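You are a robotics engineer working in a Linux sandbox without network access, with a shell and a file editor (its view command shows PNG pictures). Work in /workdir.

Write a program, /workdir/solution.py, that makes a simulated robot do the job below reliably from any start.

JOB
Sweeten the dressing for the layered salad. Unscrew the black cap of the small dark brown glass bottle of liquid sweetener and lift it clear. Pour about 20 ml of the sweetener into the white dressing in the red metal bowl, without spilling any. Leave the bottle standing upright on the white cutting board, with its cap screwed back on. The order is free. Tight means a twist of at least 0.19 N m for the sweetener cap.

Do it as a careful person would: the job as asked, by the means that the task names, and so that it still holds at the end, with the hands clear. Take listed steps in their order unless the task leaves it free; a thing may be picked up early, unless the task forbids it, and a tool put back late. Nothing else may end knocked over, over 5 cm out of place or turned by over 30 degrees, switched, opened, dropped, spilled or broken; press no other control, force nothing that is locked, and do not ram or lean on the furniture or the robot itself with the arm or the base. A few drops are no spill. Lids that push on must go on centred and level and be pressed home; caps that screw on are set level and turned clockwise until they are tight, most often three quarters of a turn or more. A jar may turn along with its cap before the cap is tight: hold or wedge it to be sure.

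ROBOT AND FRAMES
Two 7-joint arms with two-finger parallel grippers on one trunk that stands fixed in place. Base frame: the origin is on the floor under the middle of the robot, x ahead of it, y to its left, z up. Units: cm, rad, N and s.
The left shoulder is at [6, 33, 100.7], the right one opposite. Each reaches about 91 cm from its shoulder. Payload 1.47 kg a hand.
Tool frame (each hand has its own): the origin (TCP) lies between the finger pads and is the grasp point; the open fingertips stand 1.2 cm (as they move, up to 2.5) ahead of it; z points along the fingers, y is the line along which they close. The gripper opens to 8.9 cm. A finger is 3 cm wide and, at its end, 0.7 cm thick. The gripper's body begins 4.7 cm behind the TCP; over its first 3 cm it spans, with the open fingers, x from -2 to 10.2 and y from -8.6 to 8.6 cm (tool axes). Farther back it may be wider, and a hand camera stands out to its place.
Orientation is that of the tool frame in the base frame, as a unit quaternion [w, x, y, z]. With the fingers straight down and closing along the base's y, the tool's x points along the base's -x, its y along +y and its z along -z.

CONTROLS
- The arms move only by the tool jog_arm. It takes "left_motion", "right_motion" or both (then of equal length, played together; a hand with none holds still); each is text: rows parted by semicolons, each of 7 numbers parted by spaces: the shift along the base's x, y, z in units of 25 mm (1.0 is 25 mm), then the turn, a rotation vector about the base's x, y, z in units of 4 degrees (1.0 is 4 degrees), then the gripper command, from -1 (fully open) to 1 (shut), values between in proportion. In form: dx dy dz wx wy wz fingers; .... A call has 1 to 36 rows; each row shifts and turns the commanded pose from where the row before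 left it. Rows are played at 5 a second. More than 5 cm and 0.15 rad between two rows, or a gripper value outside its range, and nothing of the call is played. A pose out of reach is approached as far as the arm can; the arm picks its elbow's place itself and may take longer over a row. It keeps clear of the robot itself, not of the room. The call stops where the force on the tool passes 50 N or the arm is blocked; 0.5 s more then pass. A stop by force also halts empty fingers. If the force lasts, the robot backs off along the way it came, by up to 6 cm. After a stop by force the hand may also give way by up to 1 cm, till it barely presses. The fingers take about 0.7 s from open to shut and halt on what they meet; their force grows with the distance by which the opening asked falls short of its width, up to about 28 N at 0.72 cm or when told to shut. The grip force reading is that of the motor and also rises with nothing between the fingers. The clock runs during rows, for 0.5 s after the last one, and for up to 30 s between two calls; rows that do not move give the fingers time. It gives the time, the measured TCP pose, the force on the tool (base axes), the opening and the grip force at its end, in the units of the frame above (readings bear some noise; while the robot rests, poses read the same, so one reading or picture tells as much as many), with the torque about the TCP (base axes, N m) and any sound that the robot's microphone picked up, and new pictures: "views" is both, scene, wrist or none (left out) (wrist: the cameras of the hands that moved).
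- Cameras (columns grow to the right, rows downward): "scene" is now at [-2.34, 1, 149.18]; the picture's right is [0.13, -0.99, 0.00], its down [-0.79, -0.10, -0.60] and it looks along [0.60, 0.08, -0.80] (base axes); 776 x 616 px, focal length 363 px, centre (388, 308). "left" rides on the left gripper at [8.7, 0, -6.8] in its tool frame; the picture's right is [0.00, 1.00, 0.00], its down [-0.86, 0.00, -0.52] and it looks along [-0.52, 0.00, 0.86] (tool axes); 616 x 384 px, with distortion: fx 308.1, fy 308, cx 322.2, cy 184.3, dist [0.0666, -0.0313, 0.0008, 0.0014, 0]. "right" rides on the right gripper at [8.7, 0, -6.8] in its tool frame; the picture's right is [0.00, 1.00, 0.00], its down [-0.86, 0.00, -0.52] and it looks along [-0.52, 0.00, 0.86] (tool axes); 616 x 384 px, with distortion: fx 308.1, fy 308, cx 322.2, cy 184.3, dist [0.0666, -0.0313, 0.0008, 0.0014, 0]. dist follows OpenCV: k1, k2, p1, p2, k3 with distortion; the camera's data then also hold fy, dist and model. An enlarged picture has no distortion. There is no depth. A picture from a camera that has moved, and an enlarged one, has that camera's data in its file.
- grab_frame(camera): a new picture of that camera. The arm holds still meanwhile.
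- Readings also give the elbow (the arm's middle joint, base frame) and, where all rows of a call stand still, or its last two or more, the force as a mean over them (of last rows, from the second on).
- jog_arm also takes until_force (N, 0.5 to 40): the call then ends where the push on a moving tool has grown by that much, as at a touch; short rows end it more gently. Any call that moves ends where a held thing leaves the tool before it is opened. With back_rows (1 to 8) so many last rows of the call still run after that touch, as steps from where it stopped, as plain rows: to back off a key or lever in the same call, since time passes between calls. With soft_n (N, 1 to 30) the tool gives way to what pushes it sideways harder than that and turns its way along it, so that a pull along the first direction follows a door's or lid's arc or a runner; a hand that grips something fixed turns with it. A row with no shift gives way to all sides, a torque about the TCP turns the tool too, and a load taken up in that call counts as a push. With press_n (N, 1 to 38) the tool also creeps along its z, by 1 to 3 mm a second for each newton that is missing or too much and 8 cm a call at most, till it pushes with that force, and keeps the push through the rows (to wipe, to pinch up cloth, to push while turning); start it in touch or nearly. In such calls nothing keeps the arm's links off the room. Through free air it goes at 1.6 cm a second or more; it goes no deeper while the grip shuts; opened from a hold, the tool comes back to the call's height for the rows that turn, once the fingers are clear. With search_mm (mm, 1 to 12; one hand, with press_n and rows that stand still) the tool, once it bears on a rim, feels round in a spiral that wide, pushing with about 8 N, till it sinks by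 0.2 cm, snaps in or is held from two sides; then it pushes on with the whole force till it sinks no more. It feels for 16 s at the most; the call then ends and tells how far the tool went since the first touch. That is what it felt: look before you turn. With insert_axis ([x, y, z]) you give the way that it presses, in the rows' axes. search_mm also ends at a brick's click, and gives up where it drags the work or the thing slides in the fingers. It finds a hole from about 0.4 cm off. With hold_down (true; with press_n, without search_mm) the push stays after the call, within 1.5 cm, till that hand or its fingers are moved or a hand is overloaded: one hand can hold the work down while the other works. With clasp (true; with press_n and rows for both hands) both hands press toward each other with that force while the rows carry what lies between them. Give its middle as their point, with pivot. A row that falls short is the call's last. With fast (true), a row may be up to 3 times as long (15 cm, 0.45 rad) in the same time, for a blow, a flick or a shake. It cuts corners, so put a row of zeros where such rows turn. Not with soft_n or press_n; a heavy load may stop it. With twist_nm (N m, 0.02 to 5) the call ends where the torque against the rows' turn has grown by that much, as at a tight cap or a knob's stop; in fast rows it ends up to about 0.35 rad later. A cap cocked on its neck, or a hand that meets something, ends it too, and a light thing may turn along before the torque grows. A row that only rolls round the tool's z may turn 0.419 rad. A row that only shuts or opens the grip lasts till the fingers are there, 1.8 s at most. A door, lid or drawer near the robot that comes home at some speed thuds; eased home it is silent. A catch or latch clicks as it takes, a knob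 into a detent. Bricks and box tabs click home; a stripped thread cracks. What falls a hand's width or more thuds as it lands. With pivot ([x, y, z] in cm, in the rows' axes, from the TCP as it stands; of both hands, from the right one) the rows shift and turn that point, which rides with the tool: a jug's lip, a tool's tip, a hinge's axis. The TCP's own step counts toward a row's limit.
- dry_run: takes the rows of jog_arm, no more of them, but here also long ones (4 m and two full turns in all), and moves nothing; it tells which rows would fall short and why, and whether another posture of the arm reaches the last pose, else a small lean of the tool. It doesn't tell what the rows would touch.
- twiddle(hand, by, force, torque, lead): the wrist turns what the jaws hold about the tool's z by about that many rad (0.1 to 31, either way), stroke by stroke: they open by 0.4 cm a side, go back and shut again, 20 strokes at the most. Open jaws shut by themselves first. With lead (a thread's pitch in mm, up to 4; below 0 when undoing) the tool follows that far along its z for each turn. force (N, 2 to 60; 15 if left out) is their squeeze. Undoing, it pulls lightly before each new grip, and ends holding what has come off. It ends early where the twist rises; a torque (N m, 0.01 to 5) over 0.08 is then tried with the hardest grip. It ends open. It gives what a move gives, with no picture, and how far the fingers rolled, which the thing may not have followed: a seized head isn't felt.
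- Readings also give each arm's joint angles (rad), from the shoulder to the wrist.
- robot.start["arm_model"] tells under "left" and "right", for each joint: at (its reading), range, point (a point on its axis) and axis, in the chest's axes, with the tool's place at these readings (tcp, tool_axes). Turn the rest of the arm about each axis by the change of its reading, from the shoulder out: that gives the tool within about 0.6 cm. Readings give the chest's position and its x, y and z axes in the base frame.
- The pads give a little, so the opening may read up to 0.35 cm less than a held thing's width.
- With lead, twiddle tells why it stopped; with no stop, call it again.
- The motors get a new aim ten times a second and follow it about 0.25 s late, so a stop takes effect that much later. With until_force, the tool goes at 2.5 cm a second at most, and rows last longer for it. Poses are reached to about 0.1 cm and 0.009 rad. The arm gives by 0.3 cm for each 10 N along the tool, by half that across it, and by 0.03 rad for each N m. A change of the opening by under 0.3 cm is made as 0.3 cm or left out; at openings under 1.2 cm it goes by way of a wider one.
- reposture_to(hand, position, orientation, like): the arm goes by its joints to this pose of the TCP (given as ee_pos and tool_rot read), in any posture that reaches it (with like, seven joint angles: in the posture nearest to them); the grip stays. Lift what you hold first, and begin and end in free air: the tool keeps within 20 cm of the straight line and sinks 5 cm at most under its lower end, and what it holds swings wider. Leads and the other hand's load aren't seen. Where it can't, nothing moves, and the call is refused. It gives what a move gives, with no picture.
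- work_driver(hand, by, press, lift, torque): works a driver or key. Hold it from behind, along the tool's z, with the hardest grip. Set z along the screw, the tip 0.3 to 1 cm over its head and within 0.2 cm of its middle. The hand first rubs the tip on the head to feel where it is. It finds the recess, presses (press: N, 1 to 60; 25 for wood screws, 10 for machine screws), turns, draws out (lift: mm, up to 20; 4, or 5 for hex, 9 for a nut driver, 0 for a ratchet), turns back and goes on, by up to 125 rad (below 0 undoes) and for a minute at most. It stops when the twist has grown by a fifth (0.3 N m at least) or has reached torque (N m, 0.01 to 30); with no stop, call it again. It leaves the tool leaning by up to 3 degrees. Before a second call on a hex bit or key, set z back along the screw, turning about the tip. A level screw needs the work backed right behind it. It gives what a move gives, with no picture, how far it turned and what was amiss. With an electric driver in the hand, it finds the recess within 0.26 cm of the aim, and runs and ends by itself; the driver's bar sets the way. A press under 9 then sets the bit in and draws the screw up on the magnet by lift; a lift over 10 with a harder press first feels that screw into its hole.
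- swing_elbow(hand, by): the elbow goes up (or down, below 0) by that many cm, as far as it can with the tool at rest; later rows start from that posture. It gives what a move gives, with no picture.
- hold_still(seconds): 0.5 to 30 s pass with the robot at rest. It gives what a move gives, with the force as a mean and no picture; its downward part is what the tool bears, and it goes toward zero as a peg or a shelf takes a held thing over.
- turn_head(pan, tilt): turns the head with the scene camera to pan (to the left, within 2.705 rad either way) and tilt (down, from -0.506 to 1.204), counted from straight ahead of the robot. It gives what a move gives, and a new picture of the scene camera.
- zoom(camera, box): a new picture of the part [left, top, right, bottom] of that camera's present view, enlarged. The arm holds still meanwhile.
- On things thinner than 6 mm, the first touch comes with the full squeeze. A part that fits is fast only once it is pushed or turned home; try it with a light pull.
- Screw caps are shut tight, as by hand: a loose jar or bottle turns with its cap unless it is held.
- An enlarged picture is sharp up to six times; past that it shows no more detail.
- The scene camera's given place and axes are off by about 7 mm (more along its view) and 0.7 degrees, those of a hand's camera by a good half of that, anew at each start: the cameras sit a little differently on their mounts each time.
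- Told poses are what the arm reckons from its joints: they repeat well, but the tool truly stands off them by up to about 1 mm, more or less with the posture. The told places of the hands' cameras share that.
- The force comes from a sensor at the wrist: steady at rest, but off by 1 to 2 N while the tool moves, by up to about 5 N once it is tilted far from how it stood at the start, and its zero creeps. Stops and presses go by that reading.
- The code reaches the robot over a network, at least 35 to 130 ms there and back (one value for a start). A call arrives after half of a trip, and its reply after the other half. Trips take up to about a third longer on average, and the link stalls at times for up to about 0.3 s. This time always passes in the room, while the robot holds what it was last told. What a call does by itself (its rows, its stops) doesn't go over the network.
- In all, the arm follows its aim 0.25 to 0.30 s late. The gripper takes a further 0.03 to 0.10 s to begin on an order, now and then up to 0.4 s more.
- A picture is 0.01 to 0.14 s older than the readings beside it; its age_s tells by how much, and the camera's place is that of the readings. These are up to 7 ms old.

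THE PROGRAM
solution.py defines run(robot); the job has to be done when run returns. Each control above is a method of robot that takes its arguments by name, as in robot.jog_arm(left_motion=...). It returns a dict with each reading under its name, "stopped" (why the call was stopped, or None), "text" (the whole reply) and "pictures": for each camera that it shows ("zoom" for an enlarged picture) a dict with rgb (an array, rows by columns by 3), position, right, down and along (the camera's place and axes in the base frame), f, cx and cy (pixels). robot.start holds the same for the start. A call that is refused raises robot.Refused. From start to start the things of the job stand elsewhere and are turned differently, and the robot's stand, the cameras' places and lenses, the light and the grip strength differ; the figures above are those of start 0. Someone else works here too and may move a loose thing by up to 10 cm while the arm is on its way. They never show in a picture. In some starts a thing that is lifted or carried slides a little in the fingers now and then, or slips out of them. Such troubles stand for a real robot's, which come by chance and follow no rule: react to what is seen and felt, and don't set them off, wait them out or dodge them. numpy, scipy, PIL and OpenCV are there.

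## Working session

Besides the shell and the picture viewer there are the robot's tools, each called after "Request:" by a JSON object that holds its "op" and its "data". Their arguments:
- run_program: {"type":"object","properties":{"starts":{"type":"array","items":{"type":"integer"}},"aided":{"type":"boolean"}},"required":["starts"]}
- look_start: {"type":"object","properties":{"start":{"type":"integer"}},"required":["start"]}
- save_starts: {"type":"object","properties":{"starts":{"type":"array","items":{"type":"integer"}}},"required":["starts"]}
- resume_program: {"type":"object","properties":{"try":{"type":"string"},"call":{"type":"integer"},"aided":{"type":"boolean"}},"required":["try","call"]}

Start 0 reads:
time_s: 0.0
left_ee_pos: [29.29, 13.05, 128.18]
left_tool_rot: [0.001, 0.0, 1.0, 0.0]
left_force: [0.0, 0.0, 0.0]
left_torque: [0.0, 0.0, 0.0]
left_width: 8.87
left_finger_force: 0.0
left_joint angles: [0.721, -0.305, -0.009, 1.398, -0.003, 2.047, -2.429]
left_elbow: [3.21, 35.5, 130.21]
right_ee_pos: [29.64, -12.11, 128.23]
right_tool_rot: [-0.001, 0.0, 1.0, 0.0]
right_force: [0.0, 0.0, 0.0]
right_torque: [0.0, 0.0, 0.0]
right_width: 8.87
right_finger_force: 0.0
right_joint angles: [0.702, -0.276, 0.014, 1.37, 0.005, 2.047, -2.423]
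right_elbow: [3.69, -34.79, 130.3]
chest position: [-0.02, 0.01, 100.7]
chest axes: [[1.0, 0.0, 0.0], [0.0, 1.0, 0.0], [0.0, 0.0, 1.0]]
head pan, tilt: [0.127, 0.922]
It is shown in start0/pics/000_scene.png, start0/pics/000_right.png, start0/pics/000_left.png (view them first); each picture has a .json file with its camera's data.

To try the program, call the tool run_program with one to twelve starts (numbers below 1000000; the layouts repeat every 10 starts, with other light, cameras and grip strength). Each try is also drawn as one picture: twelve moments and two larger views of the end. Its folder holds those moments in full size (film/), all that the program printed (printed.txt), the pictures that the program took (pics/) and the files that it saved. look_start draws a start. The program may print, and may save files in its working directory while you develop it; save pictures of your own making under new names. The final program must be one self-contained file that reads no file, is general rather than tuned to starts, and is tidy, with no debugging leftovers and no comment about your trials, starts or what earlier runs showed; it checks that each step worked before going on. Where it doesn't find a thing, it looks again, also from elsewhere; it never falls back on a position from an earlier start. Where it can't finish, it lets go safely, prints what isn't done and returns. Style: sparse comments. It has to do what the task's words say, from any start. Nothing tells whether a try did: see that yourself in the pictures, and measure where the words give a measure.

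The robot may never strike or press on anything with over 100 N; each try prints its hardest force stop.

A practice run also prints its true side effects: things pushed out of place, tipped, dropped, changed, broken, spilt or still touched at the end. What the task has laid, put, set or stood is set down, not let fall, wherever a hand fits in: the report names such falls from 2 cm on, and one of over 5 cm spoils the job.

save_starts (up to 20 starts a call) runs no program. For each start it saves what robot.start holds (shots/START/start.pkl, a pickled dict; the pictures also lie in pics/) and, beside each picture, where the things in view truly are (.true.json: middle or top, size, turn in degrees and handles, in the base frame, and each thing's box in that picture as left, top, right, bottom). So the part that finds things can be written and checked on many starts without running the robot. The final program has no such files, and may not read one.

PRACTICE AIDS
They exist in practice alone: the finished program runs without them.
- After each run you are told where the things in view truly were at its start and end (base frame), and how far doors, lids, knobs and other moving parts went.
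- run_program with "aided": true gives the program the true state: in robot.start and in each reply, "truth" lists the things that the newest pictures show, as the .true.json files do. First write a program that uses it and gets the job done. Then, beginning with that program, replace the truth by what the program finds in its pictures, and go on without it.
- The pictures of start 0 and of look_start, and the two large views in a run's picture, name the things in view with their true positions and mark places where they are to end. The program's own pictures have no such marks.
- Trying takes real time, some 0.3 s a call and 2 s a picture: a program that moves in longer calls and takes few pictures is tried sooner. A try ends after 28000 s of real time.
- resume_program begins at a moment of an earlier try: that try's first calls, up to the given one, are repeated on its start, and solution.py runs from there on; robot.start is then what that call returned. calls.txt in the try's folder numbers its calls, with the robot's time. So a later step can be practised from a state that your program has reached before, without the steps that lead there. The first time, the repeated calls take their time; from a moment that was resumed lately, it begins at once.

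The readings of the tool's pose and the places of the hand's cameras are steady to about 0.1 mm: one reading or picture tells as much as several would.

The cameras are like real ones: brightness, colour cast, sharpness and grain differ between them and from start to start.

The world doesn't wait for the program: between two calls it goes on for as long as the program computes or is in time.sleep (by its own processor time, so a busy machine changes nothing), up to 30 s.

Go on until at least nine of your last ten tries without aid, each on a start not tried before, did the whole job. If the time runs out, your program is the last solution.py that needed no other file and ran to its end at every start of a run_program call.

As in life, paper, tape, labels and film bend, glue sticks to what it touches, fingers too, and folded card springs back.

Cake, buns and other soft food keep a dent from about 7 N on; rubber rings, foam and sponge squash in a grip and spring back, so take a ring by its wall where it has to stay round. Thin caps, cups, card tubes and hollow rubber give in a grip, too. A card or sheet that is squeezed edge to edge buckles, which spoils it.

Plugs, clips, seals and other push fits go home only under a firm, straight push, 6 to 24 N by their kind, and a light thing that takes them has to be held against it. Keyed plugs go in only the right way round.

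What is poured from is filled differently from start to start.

```bash
cd /workdir; ls -laR . | head -50; cat start0/pics/*.json; nproc; free -g; python3 -V; pip list 2>/dev/null
```

```text
.:
total 16
drwxr-xr-x  4 agent agent 4096 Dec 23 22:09 .
drwxr-xr-x 22 root  root  4096 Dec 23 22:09 ..
drwxr-xr-x  2 agent agent 4096 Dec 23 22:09 pics
drwxr-xr-x  3 agent agent 4096 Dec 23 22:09 start0

./pics:
total 8
drwxr-xr-x 2 agent agent 4096 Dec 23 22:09 .
drwxr-xr-x 4 agent agent 4096 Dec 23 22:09 ..

./start0:
total 12
drwxr-xr-x 3 agent agent 4096 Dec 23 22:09 .
drwxr-xr-x 4 agent agent 4096 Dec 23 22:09 ..
drwxr-xr-x 2 agent agent 4096 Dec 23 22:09 pics

./start0/pics:
total 1324
drwxr-xr-x 2 agent agent   4096 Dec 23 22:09 .
drwxr-xr-x 3 agent agent   4096 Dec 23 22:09 ..
-rw-r--r-- 1 agent agent    269 Jan  1  1970 000_left.json
-rw-r--r-- 1 agent agent 320977 Jan  1  1970 000_left.png
-rw-r--r-- 1 agent agent    271 Jan  1  1970 000_right.json
-rw-r--r-- 1 agent agent 378373 Jan  1  1970 000_right.png
-rw-r--r-- 1 agent agent    193 Jan  1  1970 000_scene.json
-rw-r--r-- 1 agent agent 630208 Jan  1  1970 000_scene.png
{"position": [20.56, 12.96, 134.91], "right": [-0.0005, 1.0, 0.0007], "down": [0.8557, -0.0, 0.5176], "along": [0.5176, 0.0009, -0.8557], "f": 308.1, "cx": 322.2, "cy": 184.3, "fy": 308.0, "dist": [0.0666, -0.0313, 0.0008, 0.0014, 0], "model": "radial", "age_s": 0.048}{"position": [20.98, -12.15, 135.0], "right": [0.0005, 1.0, 0.0009], "down": [0.8571, -0.0009, 0.5151], "along": [0.5151, 0.0005, -0.8571], "f": 308.1, "cx": 322.2, "cy": 184.3, "fy": 308.0, "dist": [0.0666, -0.0313, 0.0008, 0.0014, 0], "model": "radial", "age_s": 0.031}{"position": [-2.34, 1.0, 149.18], "right": [0.1265, -0.992, 0.0], "down": [-0.7905, -0.1008, -0.6041], "along": [0.5993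, 0.0764, -0.7969], "f": 363.0, "cx": 388.0, "cy": 308.0, "age_s": 0.032}2
               total        used        free      shared  buff/cache   available
Mem:               3           0           3           0           0           3
Swap:              0           0           0
Python 3.13.15
```

View /workdir/start0/pics/000_scene.png

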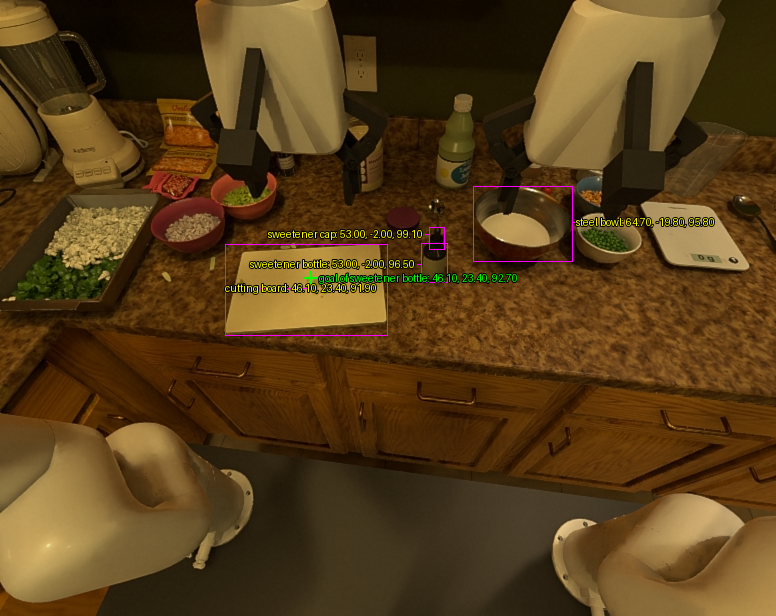

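View /workdir/start0/pics/000_right.png

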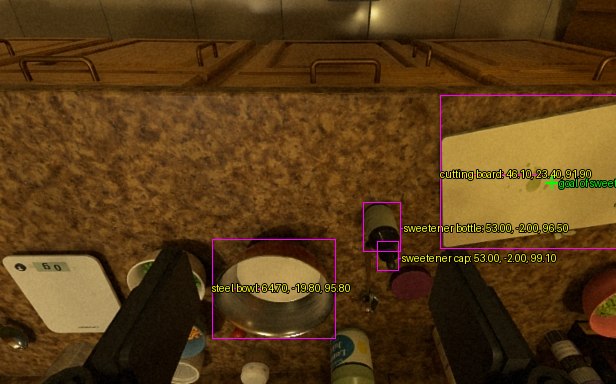

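View /workdir/start0/pics/000_left.png

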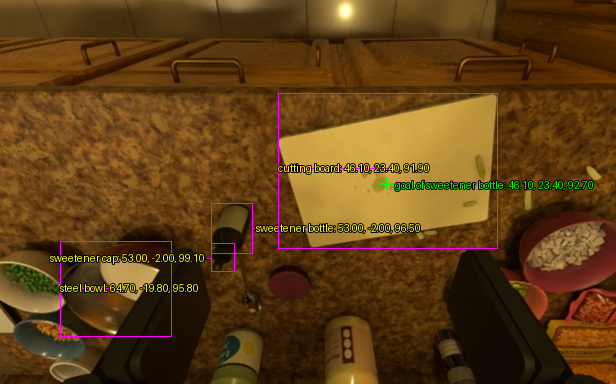

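Request:
{"op": "save_starts", "data": {"starts": [0,1,2,3,4,5,6,7,8,9,10,11,12,13,14,15,16,17,18,19]}}

```text
shots/0: start.pkl, pics/000_scene.true.json, pics/000_right.true.json, pics/000_left.true.json
shots/1: start.pkl, pics/000_scene.true.json, pics/000_right.true.json, pics/000_left.true.json
shots/2: start.pkl, pics/000_scene.true.json, pics/000_right.true.json, pics/000_left.true.json
shots/3: start.pkl, pics/000_scene.true.json, pics/000_right.true.json, pics/000_left.true.json
shots/4: start.pkl, pics/000_scene.true.json, pics/000_right.true.json, pics/000_left.true.json
shots/5: start.pkl, pics/000_scene.true.json, pics/000_right.true.json, pics/000_left.true.json
shots/6: start.pkl, pics/000_scene.true.json, pics/000_right.true.json, pics/000_left.true.json
shots/7: start.pkl, pics/000_scene.true.json, pics/000_right.true.json, pics/000_left.true.json
shots/8: start.pkl, pics/000_scene.true.json, pics/000_right.true.json, pics/000_left.true.json
shots/9: start.pkl, pics/000_scene.true.json, pics/000_right.true.json, pics/000_left.true.json
shots/10: start.pkl, pics/000_scene.true.json, pics/000_right.true.json, pics/000_left.true.json
shots/11: start.pkl, pics/000_scene.true.json, pics/000_right.true.json, pics/000_left.true.json
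shots/12: start.pkl, pics/000_scene.true.json, pics/000_right.true.json, pics/000_left.true.json
shots/13: start.pkl, pics/000_scene.true.json, pics/000_right.true.json, pics/000_left.true.json
shots/14: start.pkl, pics/000_scene.true.json, pics/000_right.true.json, pics/000_left.true.json
shots/15: start.pkl, pics/000_scene.true.json, pics/000_right.true.json, pics/000_left.true.json
shots/16: start.pkl, pics/000_scene.true.json, pics/000_right.true.json, pics/000_left.true.json
shots/17: start.pkl, pics/000_scene.true.json, pics/000_right.true.json, pics/000_left.true.json
shots/18: start.pkl, pics/000_scene.true.json, pics/000_right.true.json, pics/000_left.true.json
shots/19: start.pkl, pics/000_scene.true.json, pics/000_right.true.json, pics/000_left.true.json
```

```bash
cd /workdir; ls -R shots/0; cat shots/0/pics/000_scene.true.json; echo; python3 -c "
import pickle,json
d=pickle.load(open('shots/0/start.pkl','rb'))
for k,v in d.items():
    if k=='pictures':
        for c,p in v.items(): print(c,{a:(b if a!='rgb' else b.shape) for a,b in p.items()})
    else: print(k,repr(v))
for s in range(20):
    t=json.load(open(f'shots/{s}/pics/000_scene.true.json'))
    print(s,t)
"
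```

```text
shots/0:
pics
start.pkl

shots/0/pics:
000_left.json
000_left.png
000_left.true.json
000_right.json
000_right.png
000_right.true.json
000_scene.json
000_scene.png
000_scene.true.json
{"time_s": 0.0, "things": [{"name": "sweetener bottle", "centre": [53.0, -2.0, 96.5], "size": [4.9, 4.9, 10.1], "yaw": 0.0, "tilt": 0, "foot_top_z": [91.4, 101.5], "box": [421, 243, 447, 282]}, {"name": "steel bowl", "centre": [64.7, -19.8, 95.8], "size": [20.4, 19.9, 8.9], "yaw": 10.0, "tilt": 0, "foot_top_z": [91.4, 100.3], "box": [473, 186, 572, 261]}, {"name": "cutting board", "centre": [46.1, 23.4, 91.9], "size": [22.0, 31.0, 1.0], "yaw": 12.0, "tilt": 0, "foot_top_z": [91.4, 92.4], "box": [225, 244, 387, 335]}, {"name": "sweetener cap", "centre": [53.0, -2.0, 99.1], "size": [2.8, 2.8, 10.9], "yaw": 0.0, "tilt": 0, "foot_top_z": [93.6, 104.5], "box": [429, 227, 444, 249]}]}
stopped None
text 'time_s: 0.0\nleft_ee_pos: [29.29, 13.05, 128.18]\nleft_tool_rot: [0.001, 0.0, 1.0, 0.0]\nleft_force: [0.0, 0.0, 0.0]\nleft_torque: [0.0, 0.0, 0.0]\nleft_width: 8.87\nleft_finger_force: 0.0\nleft_joint angles: [0.721, -0.305, -0.009, 1.398, -0.003, 2.047, -2.429]\nleft_elbow: [3.21, 35.5, 130.21]\nright_ee_pos: [29.64, -12.11, 128.23]\nright_tool_rot: [-0.001, 0.0, 1.0, 0.0]\nright_force: [0.0, 0.0, 0.0]\nright_torque: [0.0, 0.0, 0.0]\nright_width: 8.87\nright_finger_force: 0.0\nright_joint angles: [0.702, -0.276, 0.014, 1.37, 0.005, 2.047, -2.423]\nright_elbow: [3.69, -34.79, 130.3]\nchest position: [-0.02, 0.01, 100.7]\nchest axes: [[1.0, 0.0, 0.0], [0.0, 1.0, 0.0], [0.0, 0.0, 1.0]]\nhead pan, tilt: [0.127, 0.922]'
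time_s 0.0
left_ee_pos [29.29, 13.05, 128.18]
left_tool_rot [0.001, 0.0, 1.0, 0.0]
left_force [0.0, 0.0, 0.0]
left_torque [0.0, 0.0, 0.0]
left_width 8.87
left_finger_force 0.0
left_joint angles [0.721, -0.305, -0.009, 1.398, -0.003, 2.047, -2.429]
left_elbow [3.21, 35.5, 130.21]
right_ee_pos [29.64, -12.11, 128.23]
right_tool_rot [-0.001, 0.0, 1.0, 0.0]
right_force [0.0, 0.0, 0.0]
right_torque [0.0, 0.0, 0.0]
right_width 8.87
right_finger_force 0.0
right_joint angles [0.702, -0.276, 0.014, 1.37, 0.005, 2.047, -2.423]
right_elbow [3.69, -34.79, 130.3]
chest position [-0.02, 0.01, 100.7]
chest axes [[1.0, 0.0, 0.0], [0.0, 1.0, 0.0], [0.0, 0.0, 1.0]]
head pan, tilt [0.127, 0.922]
scene {'position': array([ -2.34,   1.  , 149.18]), 'right': array([ 0.1265, -0.992 ,  0.    ]), 'down': array([-0.7905, -0.1008, -0.6041]), 'along': array([ 0.5993,  0.0764, -0.7969]), 'f': 363.0, 'cx': 388.0, 'cy': 308.0, 'age_s': 0.032, 'rgb': (616, 776, 3)}
right {'position': array([ 20.98, -12.15, 135.  ]), 'right': array([5.e-04, 1.e+00, 9.e-04]), 'down': array([ 0.8571, -0.0009,  0.5151]), 'along': array([ 5.151e-01,  5.000e-04, -8.571e-01]), 'f': 308.1, 'cx': 322.2, 'cy': 184.3, 'fy': 308.0, 'dist': array([ 0.0666, -0.0313,  0.0008,  0.0014,  0.    ]), 'model': 'radial', 'age_s': 0.031, 'rgb': (384, 616, 3)}
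left {'position': array([ 20.56,  12.96, 134.91]), 'right': array([-5.e-04,  1.e+00,  7.e-04]), 'down': array([ 0.8557, -0.    ,  0.5176]), 'along': array([ 0.5176,  0.0009, -0.8557]), 'f': 308.1, 'cx': 322.2, 'cy': 184.3, 'fy': 308.0, 'dist': array([ 0.0666, -0.0313,  0.0008,  0.0014,  0.    ]), 'model': 'radial', 'age_s': 0.048, 'rgb': (384, 616, 3)}
arm_model {'left': {'at': [0.72152, -0.30508, -0.00803, 1.39818, -0.00419, 2.04762, -2.42897], 'range': [[-3.05433, 3.05433], [-2.02458, 2.05949], [-3.05433, 3.05433], [-0.05236, 3.15905], [-3.05433, 3.05433], [-1.65806, 3.10669], [-3.05433, 3.05433]], 'point': [[6.0, 33.0, 0.0], [6.0, 33.0, 0.0], [-0.61, 38.81, 27.95], [3.18, 35.54, 29.52], [23.51, 17.99, 52.15], [23.51, 17.99, 52.15], [29.28, 13.03, 42.46]], 'axis': [[0.0, 0.0, -1.0], [0.6606, 0.7508, 0.0], [0.2255, -0.1984, -0.9538], [0.6548, 0.7558, -0.0024], [-0.6719, 0.5807, -0.4597], [0.6534, 0.7571, 0.0014], [-0.0015, -0.0005, 1.0]], 'slides': [False, False, False, False, False, False, False], 'tcp': [29.3, 13.04, 27.48], 'tool_axes': [[-1.0, -0.0006, -0.0015], [-0.0006, 1.0, 0.0005], [0.0015, 0.0005, -1.0]]}, 'right': {'at': [0.70215, -0.27541, 0.01414, 1.37043, 0.00559, 2.04727, -2.42269], 'range': [[-3.05433, 3.05433], [-2.02458, 2.05949], [-3.05433, 3.05433], [-0.05236, 3.15905], [-3.05433, 3.05433], [-1.65806, 3.10669], [-3.05433, 3.05433]], 'point': [[6.0, -33.0, 0.0], [6.0, -33.0, 0.0], [-0.08, -38.15, 28.2], [3.72, -34.83, 29.62], [23.96, -17.12, 52.2], [23.96, -17.12, 52.2], [29.67, -12.11, 42.5]], 'axis': [[0.0, 0.0, 1.0], [-0.6459, 0.7634, 0.0], [-0.2077, -0.1757, 0.9623], [-0.6562, 0.7546, -0.0038], [0.6696, 0.5846, 0.4581], [-0.6581, 0.7529, 0.0011], [-0.0013, 0.0004, -1.0]], 'slides': [False, False, False, False, False, False, False], 'tcp': [29.65, -12.1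, 27.52], 'tool_axes': [[-1.0, 0.0006, 0.0013], [0.0006, 1.0, 0.0004], [-0.0013, 0.0004, -1.0]]}}
0 {'time_s': 0.0, 'things': [{'name': 'sweetener bottle', 'centre': [53.0, -2.0, 96.5], 'size': [4.9, 4.9, 10.1], 'yaw': 0.0, 'tilt': 0, 'foot_top_z': [91.4, 101.5], 'box': [421, 243, 447, 282]}, {'name': 'steel bowl', 'centre': [64.7, -19.8, 95.8], 'size': [20.4, 19.9, 8.9], 'yaw': 10.0, 'tilt': 0, 'foot_top_z': [91.4, 100.3], 'box': [473, 186, 572, 261]}, {'name': 'cutting board', 'centre': [46.1, 23.4, 91.9], 'size': [22.0, 31.0, 1.0], 'yaw': 12.0, 'tilt': 0, 'foot_top_z': [91.4, 92.4], 'box': [225, 244, 387, 335]}, {'name': 'sweetener cap', 'centre': [53.0, -2.0, 99.1], 'size': [2.8, 2.8, 10.9], 'yaw': 0.0, 'tilt': 0, 'foot_top_z': [93.6, 104.5], 'box': [429, 227, 444, 249]}]}
1 {'time_s': 0.0, 'things': [{'name': 'sweetener bottle', 'centre': [53.0, 3.0, 96.5], 'size': [4.9, 4.9, 10.1], 'yaw': 0.0, 'tilt': 0, 'foot_top_z': [91.4, 101.5], 'box': [421, 307, 450, 350]}, {'name': 'steel bowl', 'centre': [66.2, -13.0, 95.8], 'size': [20.4, 19.9, 8.9], 'yaw': 7.0, 'tilt': 0, 'foot_top_z': [91.4, 100.3], 'box': [472, 248, 576, 326]}, {'name': 'cutting board', 'centre': [46.1, 28.4, 91.9], 'size': [22.0, 31.0, 1.0], 'yaw': 12.0, 'tilt': 0, 'foot_top_z': [91.4, 92.4], 'box': [202, 306, 380, 396]}, {'name': 'sweetener cap', 'centre': [53.0, 3.0, 99.1], 'size': [2.8, 2.8, 10.9], 'yaw': 0.0, 'tilt': 0, 'foot_top_z': [93.6, 104.5], 'box': [430, 291, 446, 314]}, {'name': 'pea bowl', 'centre': [64.5, -34.0, 94.4], 'size': [13.0, 12.7, 5.9], 'yaw': 0.0, 'tilt': 0, 'foot_top_z': [91.4, 97.3], 'box': [593, 289, 667, 340]}]}
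2 {'time_s': 0.0, 'things': [{'name': 'sweetener bottle', 'centre': [53.0, -2.0, 96.5], 'size': [4.9, 4.9, 10.1], 'yaw': 0.0, 'tilt': 0, 'foot_top_z': [91.4, 101.5], 'box': [443, 306, 468, 341]}, {'name': 'steel bowl', 'centre': [50.8, -17.3, 95.8], 'size': [20.4, 19.9, 8.9], 'yaw': 180.0, 'tilt': 0, 'foot_top_z': [91.4, 100.3], 'box': [482, 292, 586, 374]}, {'name': 'cutting board', 'centre': [46.1, 23.4, 91.9], 'size': [22.0, 31.0, 1.0], 'yaw': 12.0, 'tilt': 0, 'foot_top_z': [91.4, 92.4], 'box': [263, 304, 410, 379]}, {'name': 'sweetener cap', 'centre': [53.0, -2.0, 99.1], 'size': [2.8, 2.8, 10.9], 'yaw': 0.0, 'tilt': 0, 'foot_top_z': [93.6, 104.5], 'box': [452, 293, 466, 312]}]}
3 {'time_s': 0.0, 'things': [{'name': 'sweetener bottle', 'centre': [48.0, 3.0, 96.5], 'size': [4.9, 4.9, 10.1], 'yaw': 0.0, 'tilt': 0, 'foot_top_z': [91.4, 101.5], 'box': [423, 301, 447, 336]}, {'name': 'steel bowl', 'centre': [54.1, -12.2, 95.8], 'size': [20.4, 19.9, 8.9], 'yaw': 91.0, 'tilt': 0, 'foot_top_z': [91.4, 100.3], 'box': [462, 266, 558, 341]}, {'name': 'cutting board', 'centre': [41.1, 28.4, 91.9], 'size': [22.0, 31.0, 1.0], 'yaw': 12.0, 'tilt': 0, 'foot_top_z': [91.4, 92.4], 'box': [239, 293, 388, 372]}, {'name': 'sweetener cap', 'centre': [48.0, 3.0, 99.1], 'size': [2.8, 2.8, 10.9], 'yaw': 0.0, 'tilt': 0, 'foot_top_z': [93.6, 104.5], 'box': [431, 288, 445, 307]}, {'name': 'lettuce scrap', 'centre': [38.5, 42.0, 92.5], 'size': [4.9, 1.0, 0.3], 'yaw': 25.0, 'tilt': 0, 'foot_top_z': [92.4, 92.7], 'box': [259, 318, 264, 333]}]}
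4 {'time_s': 0.0, 'things': [{'name': 'sweetener bottle', 'centre': [58.0, 3.0, 96.5], 'size': [4.9, 4.9, 10.1], 'yaw': 0.0, 'tilt': 0, 'foot_top_z': [91.4, 101.5], 'box': [427, 227, 452, 264]}, {'name': 'steel bowl', 'centre': [68.2, -11.9, 95.8], 'size': [20.4, 19.9, 8.9], 'yaw': 90.0, 'tilt': 0, 'foot_top_z': [91.4, 100.3], 'box': [467, 180, 560, 252]}, {'name': 'cutting board', 'centre': [51.1, 28.4, 91.9], 'size': [22.0, 31.0, 1.0], 'yaw': 12.0, 'tilt': 0, 'foot_top_z': [91.4, 92.4], 'box': [244, 228, 392, 300]}, {'name': 'sweetener cap', 'centre': [58.0, 3.0, 99.1], 'size': [2.8, 2.8, 10.9], 'yaw': 0.0, 'tilt': 0, 'foot_top_z': [93.6, 104.5], 'box': [435, 211, 449, 231]}]}
5 {'time_s': 0.0, 'things': [{'name': 'sweetener bottle', 'centre': [58.0, -2.0, 96.5], 'size': [4.9, 4.9, 10.1], 'yaw': 0.0, 'tilt': 0, 'foot_top_z': [91.4, 101.5], 'box': [425, 313, 452, 353]}, {'name': 'steel bowl', 'centre': [68.7, -19.5, 95.8], 'size': [20.4, 19.9, 8.9], 'yaw': -167.0, 'tilt': 0, 'foot_top_z': [91.4, 100.3], 'box': [475, 261, 575, 336]}, {'name': 'cutting board', 'centre': [51.1, 23.4, 91.9], 'size': [22.0, 31.0, 1.0], 'yaw': 12.0, 'tilt': 0, 'foot_top_z': [91.4, 92.4], 'box': [220, 315, 391, 408]}, {'name': 'sweetener cap', 'centre': [58.0, -2.0, 99.1], 'size': [2.8, 2.8, 10.9], 'yaw': 0.0, 'tilt': 0, 'foot_top_z': [93.6, 104.5], 'box': [433, 297, 448, 319]}]}
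6 {'time_s': 0.0, 'things': [{'name': 'sweetener bottle', 'centre': [53.0, -2.0, 96.5], 'size': [4.9, 4.9, 10.1], 'yaw': 0.0, 'tilt': 0, 'foot_top_z': [91.4, 101.5], 'box': [441, 278, 471, 320]}, {'name': 'steel bowl', 'centre': [61.0, -17.4, 95.8], 'size': [20.4, 19.9, 8.9], 'yaw': -2.0, 'tilt': 0, 'foot_top_z': [91.4, 100.3], 'box': [488, 229, 599, 314]}, {'name': 'cutting board', 'centre': [46.1, 23.4, 91.9], 'size': [22.0, 31.0, 1.0], 'yaw': 12.0, 'tilt': 0, 'foot_top_z': [91.4, 92.4], 'box': [226, 277, 403, 369]}, {'name': 'sweetener cap', 'centre': [53.0, -2.0, 99.1], 'size': [2.8, 2.8, 10.9], 'yaw': 0.0, 'tilt': 0, 'foot_top_z': [93.6, 104.5], 'box': [452, 261, 468, 284]}, {'name': 'lettuce scrap', 'centre': [43.5, 37.0, 92.5], 'size': [4.9, 1.0, 0.3], 'yaw': 25.0, 'tilt': 0, 'foot_top_z': [92.4, 92.7], 'box': [244, 308, 250, 327]}, {'name': 'lettuce scrap', 'centre': [50.2, 37.0, 92.5], 'size': [2.2, 1.0, 0.3], 'yaw': 110.0, 'tilt': 0, 'foot_top_z': [92.4, 92.7], 'box': [256, 290, 266, 295]}, {'name': 'lettuce scrap', 'centre': [57.7, 30.3, 91.5], 'size': [1.8, 1.0, 0.3], 'yaw': 30.0, 'tilt': 0, 'foot_top_z': [91.4, 91.7]}, {'name': 'lettuce scrap', 'centre': [57.0, 32.0, 91.5], 'size': [2.3, 1.0, 0.3], 'yaw': 100.0, 'tilt': 0, 'foot_top_z': [91.4, 91.7]}, {'name': 'lettuce scrap', 'centre': [50.0, 46.5, 91.5], 'size': [3.9, 1.0, 0.3], 'yaw': 20.0, 'tilt': 0, 'foot_top_z': [91.4, 91.7], 'box': [214, 284, 221, 298]}]}
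7 {'time_s': 0.0, 'things': [{'name': 'sweetener bottle', 'centre': [48.0, -2.0, 96.5], 'size': [4.9, 4.9, 10.1], 'yaw': 0.0, 'tilt': 0, 'foot_top_z': [91.4, 101.5], 'box': [417, 294, 442, 329]}, {'name': 'steel bowl', 'centre': [50.7, -17.3, 95.8], 'size': [20.4, 19.9, 8.9], 'yaw': 89.0, 'tilt': 0, 'foot_top_z': [91.4, 100.3], 'box': [455, 263, 552, 340]}, {'name': 'cutting board', 'centre': [41.1, 23.4, 91.9], 'size': [22.0, 31.0, 1.0], 'yaw': 12.0, 'tilt': 0, 'foot_top_z': [91.4, 92.4], 'box': [232, 293, 386, 381]}, {'name': 'sweetener cap', 'centre': [48.0, -2.0, 99.1], 'size': [2.8, 2.8, 10.9], 'yaw': 0.0, 'tilt': 0, 'foot_top_z': [93.6, 104.5], 'box': [425, 281, 439, 300]}]}
8 {'time_s': 0.0, 'things': [{'name': 'sweetener bottle', 'centre': [53.0, 3.0, 96.5], 'size': [4.9, 4.9, 10.1], 'yaw': 0.0, 'tilt': 0, 'foot_top_z': [91.4, 101.5], 'box': [380, 216, 401, 249]}, {'name': 'steel bowl', 'centre': [45.6, -19.1, 95.8], 'size': [20.4, 19.9, 8.9], 'yaw': -92.0, 'tilt': 0, 'foot_top_z': [91.4, 100.3], 'box': [443, 212, 539, 289]}, {'name': 'cutting board', 'centre': [46.1, 28.4, 91.9], 'size': [22.0, 31.0, 1.0], 'yaw': 12.0, 'tilt': 0, 'foot_top_z': [91.4, 92.4], 'box': [214, 219, 353, 302]}, {'name': 'sweetener cap', 'centre': [53.0, 3.0, 99.1], 'size': [2.8, 2.8, 10.9], 'yaw': 0.0, 'tilt': 0, 'foot_top_z': [93.6, 104.5], 'box': [385, 200, 397, 220]}]}
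9 {'time_s': 0.0, 'things': [{'name': 'sweetener bottle', 'centre': [53.0, -2.0, 96.5], 'size': [4.9, 4.9, 10.1], 'yaw': 0.0, 'tilt': 0, 'foot_top_z': [91.4, 101.5], 'box': [400, 261, 420, 292]}, {'name': 'steel bowl', 'centre': [57.0, -21.1, 95.8], 'size': [20.4, 19.9, 8.9], 'yaw': 90.0, 'tilt': 0, 'foot_top_z': [91.4, 100.3], 'box': [446, 230, 528, 294]}, {'name': 'cutting board', 'centre': [46.1, 23.4, 91.9], 'size': [22.0, 31.0, 1.0], 'yaw': 12.0, 'tilt': 0, 'foot_top_z': [91.4, 92.4], 'box': [241, 264, 375, 343]}, {'name': 'sweetener cap', 'centre': [53.0, -2.0, 99.1], 'size': [2.8, 2.8, 10.9], 'yaw': 0.0, 'tilt': 0, 'foot_top_z': [93.6, 104.5], 'box': [406, 248, 417, 265]}, {'name': 'lettuce scrap', 'centre': [43.5, 37.0, 92.5], 'size': [4.9, 1.0, 0.3], 'yaw': 25.0, 'tilt': 0, 'foot_top_z': [92.4, 92.7], 'box': [251, 296, 256, 310]}]}
10 {'time_s': 0.0, 'things': [{'name': 'sweetener bottle', 'centre': [53.0, -2.0, 96.5], 'size': [4.9, 4.9, 10.1], 'yaw': 0.0, 'tilt': 0, 'foot_top_z': [91.4, 101.5], 'box': [422, 317, 450, 359]}, {'name': 'steel bowl', 'centre': [64.7, -19.8, 95.8], 'size': [20.4, 19.9, 8.9], 'yaw': 10.0, 'tilt': 0, 'foot_top_z': [91.4, 100.3], 'box': [476, 257, 582, 336]}, {'name': 'cutting board', 'centre': [46.1, 23.4, 91.9], 'size': [22.0, 31.0, 1.0], 'yaw': 12.0, 'tilt': 0, 'foot_top_z': [91.4, 92.4], 'box': [202, 318, 385, 421]}, {'name': 'sweetener cap', 'centre': [53.0, -2.0, 99.1], 'size': [2.8, 2.8, 10.9], 'yaw': 0.0, 'tilt': 0, 'foot_top_z': [93.6, 104.5], 'box': [430, 300, 446, 323]}, {'name': 'lettuce scrap', 'centre': [43.5, 37.0, 92.5], 'size': [4.9, 1.0, 0.3], 'yaw': 25.0, 'tilt': 0, 'foot_top_z': [92.4, 92.7], 'box': [222, 356, 228, 376]}, {'name': 'lettuce scrap', 'centre': [50.2, 37.0, 92.5], 'size': [2.2, 1.0, 0.3], 'yaw': 110.0,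 'tilt': 0, 'foot_top_z': [92.4, 92.7], 'box': [234, 338, 245, 342]}, {'name': 'lettuce scrap', 'centre': [57.7, 30.3, 91.5], 'size': [1.8, 1.0, 0.3], 'yaw': 30.0, 'tilt': 0, 'foot_top_z': [91.4, 91.7]}, {'name': 'lettuce scrap', 'centre': [57.0, 32.0, 91.5], 'size': [2.3, 1.0, 0.3], 'yaw': 100.0, 'tilt': 0, 'foot_top_z': [91.4, 91.7], 'box': [270, 320, 281, 324]}]}
11 {'time_s': 0.0, 'things': [{'name': 'sweetener bottle', 'centre': [53.0, 3.0, 96.5], 'size': [4.9, 4.9, 10.1], 'yaw': 0.0, 'tilt': 0, 'foot_top_z': [91.4, 101.5], 'box': [423, 273, 446, 305]}, {'name': 'steel bowl', 'centre': [66.2, -13.0, 95.8], 'size': [20.4, 19.9, 8.9], 'yaw': 7.0, 'tilt': 0, 'foot_top_z': [91.4, 100.3], 'box': [466, 228, 548, 290]}, {'name': 'cutting board', 'centre': [46.1, 28.4, 91.9], 'size': [22.0, 31.0, 1.0], 'yaw': 12.0, 'tilt': 0, 'foot_top_z': [91.4, 92.4], 'box': [257, 267, 392, 336]}, {'name': 'sweetener cap', 'centre': [53.0, 3.0, 99.1], 'size': [2.8, 2.8, 10.9], 'yaw': 0.0, 'tilt': 0, 'foot_top_z': [93.6, 104.5], 'box': [431, 260, 443, 278]}, {'name': 'lettuce scrap', 'centre': [43.5, 42.0, 92.5], 'size': [4.9, 1.0, 0.3], 'yaw': 25.0, 'tilt': 0, 'foot_top_z': [92.4, 92.7], 'box': [273, 288, 278, 301]}, {'name': 'lettuce scrap', 'centre': [50.2, 42.0, 92.5], 'size': [2.2, 1.0, 0.3], 'yaw': 110.0, 'tilt': 0, 'foot_top_z': [92.4, 92.7]}, {'name': 'lettuce scrap', 'centre': [57.7, 35.3, 91.5], 'size': [1.8, 1.0, 0.3], 'yaw': 30.0, 'tilt': 0, 'foot_top_z': [91.4, 91.7]}, {'name': 'lettuce scrap', 'centre': [57.0, 37.0, 91.5], 'size': [2.3, 1.0, 0.3], 'yaw': 100.0, 'tilt': 0, 'foot_top_z': [91.4, 91.7]}, {'name': 'jar lid', 'centre': [69.5, 11.0, 92.2], 'size': [8.1, 8.1, 1.7], 'yaw': 0.0, 'tilt': 0, 'foot_top_z': [91.4, 93.1], 'box': [400, 241, 428, 263]}, {'name': 'pea bowl', 'centre':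 [64.5, -34.0, 94.4], 'size': [13.0, 12.7, 5.9], 'yaw': 0.0, 'tilt': 0, 'foot_top_z': [91.4, 97.3], 'box': [559, 261, 617, 304]}]}
12 {'time_s': 0.0, 'things': [{'name': 'sweetener bottle', 'centre': [53.0, -2.0, 96.5], 'size': [4.9, 4.9, 10.1], 'yaw': 0.0, 'tilt': 0, 'foot_top_z': [91.4, 101.5], 'box': [420, 281, 443, 314]}, {'name': 'steel bowl', 'centre': [50.8, -17.3, 95.8], 'size': [20.4, 19.9, 8.9], 'yaw': 180.0, 'tilt': 0, 'foot_top_z': [91.4, 100.3], 'box': [455, 267, 549, 341]}, {'name': 'cutting board', 'centre': [46.1, 23.4, 91.9], 'size': [22.0, 31.0, 1.0], 'yaw': 12.0, 'tilt': 0, 'foot_top_z': [91.4, 92.4], 'box': [251, 281, 391, 355]}, {'name': 'sweetener cap', 'centre': [53.0, -2.0, 99.1], 'size': [2.8, 2.8, 10.9], 'yaw': 0.0, 'tilt': 0, 'foot_top_z': [93.6, 104.5], 'box': [428, 268, 441, 286]}]}
13 {'time_s': 0.0, 'things': [{'name': 'sweetener bottle', 'centre': [48.0, 3.0, 96.5], 'size': [4.9, 4.9, 10.1], 'yaw': 0.0, 'tilt': 0, 'foot_top_z': [91.4, 101.5], 'box': [393, 229, 415, 263]}, {'name': 'steel bowl', 'centre': [54.1, -12.2, 95.8], 'size': [20.4, 19.9, 8.9], 'yaw': 91.0, 'tilt': 0, 'foot_top_z': [91.4, 100.3], 'box': [428, 188, 517, 260]}, {'name': 'cutting board', 'centre': [41.1, 28.4, 91.9], 'size': [22.0, 31.0, 1.0], 'yaw': 12.0, 'tilt': 0, 'foot_top_z': [91.4, 92.4], 'box': [222, 230, 363, 312]}, {'name': 'sweetener cap', 'centre': [48.0, 3.0, 99.1], 'size': [2.8, 2.8, 10.9], 'yaw': 0.0, 'tilt': 0, 'foot_top_z': [93.6, 104.5], 'box': [398, 214, 411, 233]}, {'name': 'lettuce scrap', 'centre': [38.5, 42.0, 92.5], 'size': [4.9, 1.0, 0.3], 'yaw': 25.0, 'tilt': 0, 'foot_top_z': [92.4, 92.7], 'box': [235, 262, 239, 277]}, {'name': 'lettuce scrap', 'centre': [52.7, 35.3, 91.5], 'size': [1.8, 1.0, 0.3], 'yaw': 30.0, 'tilt': 0, 'foot_top_z': [91.4, 91.7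]}, {'name': 'lettuce scrap', 'centre': [45.2, 42.0, 92.5], 'size': [2.2, 1.0, 0.3], 'yaw': 110.0, 'tilt': 0, 'foot_top_z': [92.4, 92.7]}, {'name': 'lettuce scrap', 'centre': [52.0, 37.0, 91.5], 'size': [2.3, 1.0, 0.3], 'yaw': 100.0, 'tilt': 0, 'foot_top_z': [91.4, 91.7]}, {'name': 'jar lid', 'centre': [64.5, 11.0, 92.2], 'size': [8.1, 8.1, 1.7], 'yaw': 0.0, 'tilt': 0, 'foot_top_z': [91.4, 93.1], 'box': [365, 195, 395, 219]}]}
14 {'time_s': 0.0, 'things': [{'name': 'sweetener bottle', 'centre': [58.0, 3.0, 96.5], 'size': [4.9, 4.9, 10.1], 'yaw': 0.0, 'tilt': 0, 'foot_top_z': [91.4, 101.5], 'box': [402, 312, 421, 342]}, {'name': 'steel bowl', 'centre': [68.2, -11.9, 95.8], 'size': [20.4, 19.9, 8.9], 'yaw': 90.0, 'tilt': 0, 'foot_top_z': [91.4, 100.3], 'box': [431, 273, 507, 329]}, {'name': 'cutting board', 'centre': [51.1, 28.4, 91.9], 'size': [22.0, 31.0, 1.0], 'yaw': 12.0, 'tilt': 0, 'foot_top_z': [91.4, 92.4], 'box': [242, 313, 373, 383]}, {'name': 'sweetener cap', 'centre': [58.0, 3.0, 99.1], 'size': [2.8, 2.8, 10.9], 'yaw': 0.0, 'tilt': 0, 'foot_top_z': [93.6, 104.5], 'box': [407, 299, 418, 316]}, {'name': 'lettuce scrap', 'centre': [48.5, 42.0, 92.5], 'size': [4.9, 1.0, 0.3], 'yaw': 25.0, 'tilt': 0, 'foot_top_z': [92.4, 92.7], 'box': [257, 338, 262, 351]}, {'name': 'lettuce scrap', 'centre': [55.2, 42.0, 92.5], 'size': [2.2, 1.0, 0.3], 'yaw': 110.0, 'tilt': 0, 'foot_top_z': [92.4, 92.7]}]}
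15 {'time_s': 0.0, 'things': [{'name': 'sweetener bottle', 'centre': [58.0, -2.0, 96.5], 'size': [4.9, 4.9, 10.1], 'yaw': 0.0, 'tilt': 0, 'foot_top_z': [91.4, 101.5], 'box': [402, 320, 424, 354]}, {'name': 'steel bowl', 'centre': [68.7, -19.5, 95.8], 'size': [20.4, 19.9, 8.9], 'yaw': -167.0, 'tilt': 0, 'foot_top_z': [91.4, 100.3], 'box': [443, 270, 529, 334]}, {'name': 'cutting board', 'centre': [51.1, 23.4, 91.9], 'size': [22.0, 31.0, 1.0], 'yaw': 12.0, 'tilt': 0, 'foot_top_z': [91.4, 92.4], 'box': [218, 324, 374, 418]}, {'name': 'sweetener cap', 'centre': [58.0, -2.0, 99.1], 'size': [2.8, 2.8, 10.9], 'yaw': 0.0, 'tilt': 0, 'foot_top_z': [93.6, 104.5], 'box': [407, 305, 420, 324]}, {'name': 'lettuce scrap', 'centre': [48.5, 37.0, 92.5], 'size': [4.9, 1.0, 0.3], 'yaw': 25.0, 'tilt': 0, 'foot_top_z': [92.4, 92.7], 'box': [232, 363, 238, 379]}, {'name': 'lettuce scrap', 'centre': [55.2, 37.0, 92.5], 'size': [2.2, 1.0, 0.3], 'yaw': 110.0, 'tilt': 0, 'foot_top_z': [92.4, 92.7]}, {'name': 'lettuce scrap', 'centre': [62.7, 30.3, 91.5], 'size': [1.8, 1.0, 0.3], 'yaw': 30.0, 'tilt': 0, 'foot_top_z': [91.4, 91.7]}, {'name': 'lettuce scrap', 'centre': [62.0, 32.0, 91.5], 'size': [2.3, 1.0, 0.3], 'yaw': 100.0, 'tilt': 0, 'foot_top_z': [91.4, 91.7]}]}
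16 {'time_s': 0.0, 'things': [{'name': 'sweetener bottle', 'centre': [53.0, -2.0, 96.5], 'size': [4.9, 4.9, 10.1], 'yaw': 0.0, 'tilt': 0, 'foot_top_z': [91.4, 101.5], 'box': [440, 316, 467, 354]}, {'name': 'steel bowl', 'centre': [61.0, -17.4, 95.8], 'size': [20.4, 19.9, 8.9], 'yaw': -2.0, 'tilt': 0, 'foot_top_z': [91.4, 100.3], 'box': [482, 272, 583, 348]}, {'name': 'cutting board', 'centre': [46.1, 23.4, 91.9], 'size': [22.0, 31.0, 1.0], 'yaw': 12.0, 'tilt': 0, 'foot_top_z': [91.4, 92.4], 'box': [242, 315, 406, 401]}, {'name': 'sweetener cap', 'centre': [53.0, -2.0, 99.1], 'size': [2.8, 2.8, 10.9], 'yaw': 0.0, 'tilt': 0, 'foot_top_z': [93.6, 104.5], 'box': [449, 301, 464, 322]}]}
17 {'time_s': 0.0, 'things': [{'name': 'sweetener bottle', 'centre': [48.0, -2.0, 96.5], 'size': [4.9, 4.9, 10.1], 'yaw': 0.0, 'tilt': 0, 'foot_top_z': [91.4, 101.5], 'box': [408, 310, 436, 352]}, {'name': 'steel bowl', 'centre': [50.7, -17.3, 95.8], 'size': [20.4, 19.9, 8.9], 'yaw': 89.0, 'tilt': 0, 'foot_top_z': [91.4, 100.3], 'box': [451, 270, 565, 361]}, {'name': 'cutting board', 'centre': [41.1, 23.4, 91.9], 'size': [22.0, 31.0, 1.0], 'yaw': 12.0, 'tilt': 0, 'foot_top_z': [91.4, 92.4], 'box': [183, 311, 372, 426]}, {'name': 'sweetener cap', 'centre': [48.0, -2.0, 99.1], 'size': [2.8, 2.8, 10.9], 'yaw': 0.0, 'tilt': 0, 'foot_top_z': [93.6, 104.5], 'box': [415, 294, 431, 317]}, {'name': 'lettuce scrap', 'centre': [38.5, 37.0, 92.5], 'size': [4.9, 1.0, 0.3], 'yaw': 25.0, 'tilt': 0, 'foot_top_z': [92.4, 92.7], 'box': [203, 357, 209, 378]}, {'name': 'lettuce scrap', 'centre': [52.7, 30.3, 91.5], 'size': [1.8, 1.0, 0.3], 'yaw': 30.0, 'tilt': 0, 'foot_top_z': [91.4, 91.7], 'box': [263, 313, 269, 320]}, {'name': 'lettuce scrap', 'centre': [45.2, 37.0, 92.5], 'size': [2.2, 1.0, 0.3], 'yaw': 110.0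, 'tilt': 0, 'foot_top_z': [92.4, 92.7], 'box': [215, 337, 226, 342]}, {'name': 'lettuce scrap', 'centre': [52.0, 32.0, 91.5], 'size': [2.3, 1.0, 0.3], 'yaw': 100.0, 'tilt': 0, 'foot_top_z': [91.4, 91.7], 'box': [252, 316, 263, 321]}, {'name': 'jar lid', 'centre': [64.5, 6.0, 92.2], 'size': [8.1, 8.1, 1.7], 'yaw': 0.0, 'tilt': 0, 'foot_top_z': [91.4, 93.1], 'box': [368, 269, 405, 298]}, {'name': 'pea bowl', 'centre': [59.5, -39.0, 94.4], 'size': [13.0, 12.7, 5.9], 'yaw': 0.0, 'tilt': 0, 'foot_top_z': [91.4, 97.3], 'box': [571, 272, 642, 324]}, {'name': 'spoon', 'centre': [63.5, -2.5, 92.3], 'size': [18.9, 3.9, 1.8], 'yaw': 4.0, 'tilt': 0, 'foot_top_z': [91.4, 93.2], 'handles': [[60.9, -2.7, 92.2]], 'box': [414, 259, 431, 295]}]}
18 {'time_s': 0.0, 'things': [{'name': 'sweetener bottle', 'centre': [53.0, 3.0, 96.5], 'size': [4.9, 4.9, 10.1], 'yaw': 0.0, 'tilt': 0, 'foot_top_z': [91.4, 101.5], 'box': [406, 268, 427, 300]}, {'name': 'steel bowl', 'centre': [45.6, -19.1, 95.8], 'size': [20.4, 19.9, 8.9], 'yaw': -92.0, 'tilt': 0, 'foot_top_z': [91.4, 100.3], 'box': [468, 270, 567, 348]}, {'name': 'cutting board', 'centre': [46.1, 28.4, 91.9], 'size': [22.0, 31.0, 1.0], 'yaw': 12.0, 'tilt': 0, 'foot_top_z': [91.4, 92.4], 'box': [240, 269, 375, 341]}, {'name': 'sweetener cap', 'centre': [53.0, 3.0, 99.1], 'size': [2.8, 2.8, 10.9], 'yaw': 0.0, 'tilt': 0, 'foot_top_z': [93.6, 104.5], 'box': [411, 254, 424, 272]}]}
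19 {'time_s': 0.0, 'things': [{'name': 'sweetener bottle', 'centre': [53.0, -2.0, 96.5], 'size': [4.9, 4.9, 10.1], 'yaw': 0.0, 'tilt': 0, 'foot_top_z': [91.4, 101.5], 'box': [414, 328, 439, 366]}, {'name': 'steel bowl', 'centre': [57.0, -21.1, 95.8], 'size': [20.4, 19.9, 8.9], 'yaw': 90.0, 'tilt': 0, 'foot_top_z': [91.4, 100.3], 'box': [471, 293, 573, 372]}, {'name': 'cutting board', 'centre': [46.1, 23.4, 91.9], 'size': [22.0, 31.0, 1.0], 'yaw': 12.0, 'tilt': 0, 'foot_top_z': [91.4, 92.4], 'box': [213, 330, 381, 426]}, {'name': 'sweetener cap', 'centre': [53.0, -2.0, 99.1], 'size': [2.8, 2.8, 10.9], 'yaw': 0.0, 'tilt': 0, 'foot_top_z': [93.6, 104.5], 'box': [421, 313, 436, 334]}]}
```

```bash
cd /workdir; mkdir -p dev; python3 -c "
from PIL import Image
import pickle
W=Image.new('RGB',(776*2,380*3))
for i,s in enumerate([1,2,4,7,8,9]):
    d=pickle.load(open(f'shots/{s}/start.pkl','rb'))
    im=Image.fromarray(d['pictures']['scene']['rgb']).crop((0,60,776,440))
    W.paste(im,((i%2)*776,(i//2)*380))
W.save('dev/m.png')
for s in range(20):
    d=pickle.load(open(f'shots/{s}/start.pkl','rb'))
    p=d['pictures']['scene']
    print(s,d['left_ee_pos'],d['right_ee_pos'],d['head pan, tilt'],p['position'],p['f'],d['chest position'],d['pictures']['left']['f'])
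"
```

```text
0 [29.29, 13.05, 128.18] [29.64, -12.11, 128.23] [0.127, 0.922] [ -2.34   1.   149.18] 363.0 [-0.02, 0.01, 100.7] 308.1
1 [27.91, 15.79, 129.5] [37.29, -11.94, 121.28] [0.19, 0.74] [ -1.43   1.69 150.73] 389.5 [0.01, -0.01, 100.7] 308.1
2 [30.27, 10.6, 128.11] [28.36, -14.89, 130.81] [0.209, 0.757] [ -1.55   1.84 150.57] 329.5 [0.01, -0.0, 100.69] 308.1
3 [26.39, 18.16, 126.1] [30.97, -8.3, 125.41] [0.241, 0.817] [ -1.91   2.03 150.05] 321.3 [0.02, 0.01, 100.72] 308.1
4 [27.48, 16.49, 131.26] [30.19, -10.71, 128.75] [0.209, 0.913] [ -2.4    1.66 149.25] 353.4 [0.0, -0.01, 100.71] 308.1
5 [28.93, 13.62, 130.84] [30.47, -9.91, 129.25] [0.129, 0.7] [ -1.16   1.16 151.08] 395.3 [0.02, -0.0, 100.71] 308.1
6 [35.58, 16.43, 121.24] [28.26, -15.08, 131.89] [0.183, 0.833] [ -1.89   1.54 149.92] 395.5 [0.0, -0.0, 100.71] 308.1
7 [29.03, 13.53, 131.5] [28.85, -13.81, 129.88] [0.12, 0.812] [ -1.69   1.04 150.11] 319.8 [0.01, 0.01, 100.7] 308.1
8 [28.36, 14.78, 129.18] [36.3, -14.68, 124.98] [0.059, 1.012] [ -2.88   0.43 148.51] 304.5 [-0.0, -0.01, 100.71] 308.1
9 [29.61, 12.34, 126.45] [27.94, -15.67, 131.18] [0.052, 0.88] [ -2.03   0.42 149.52] 295.1 [0.01, -0.0, 100.72] 308.1
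10 [37.37, 11.7, 124.08] [35.98, -15.55, 124.43] [0.129, 0.738] [ -1.33   1.16 150.75] 389.0 [0.01, -0.0, 100.71] 308.1
11 [35.6, 16.15, 121.27] [37.78, -10.3, 121.34] [0.237, 0.855] [ -2.11   1.96 149.73] 313.3 [-0.01, -0.0, 100.71] 308.1
12 [30.4, 10.23, 129.92] [35.28, -17.07, 125.83] [0.159, 0.831] [ -1.83   1.34 149.95] 314.0 [-0.02, -0.01, 100.7] 308.1
13 [35.1, 17.45, 124.66] [31.16, -7.7, 126.52] [0.108, 1.019] [ -2.97   0.79 148.44] 297.0 [-0.01, -0.0, 100.7] 308.1
14 [32.86, 21.35, 124.84] [36.9, -13.13, 121.3] [0.14, 0.707] [ -1.2    1.26 151.02] 299.6 [0.01, 0.0, 100.69] 308.1
15 [35.43, 16.62, 124.38] [35.21, -17.15, 121.3] [0.037, 0.684] [ -1.02   0.33 151.24] 352.2 [-0.0, -0.01, 100.71] 308.1
16 [30.02, 11.19, 127.14] [29.36, -12.8, 131.12] [0.169, 0.73] [ -1.35   1.51 150.82] 357.4 [0.0, -0.0, 100.7] 308.1
17 [36.94, 13.03, 123.63] [35.67, -16.08, 121.31] [0.084, 0.775] [ -1.47   0.74 150.43] 386.1 [-0.01, -0.01, 100.71] 308.1
18 [27.96, 15.69, 128.7] [29.19, -13.11, 129.88] [0.159, 0.853] [ -1.97   1.31 149.74] 300.2 [-0.0, 0.0, 100.71] 308.1
19 [29.71, 11.99, 130.19] [36.51, -14.15, 121.23] [0.094, 0.703] [ -0.99   0.87 150.93] 370.4 [0.01, -0.02, 100.7] 308.1
```

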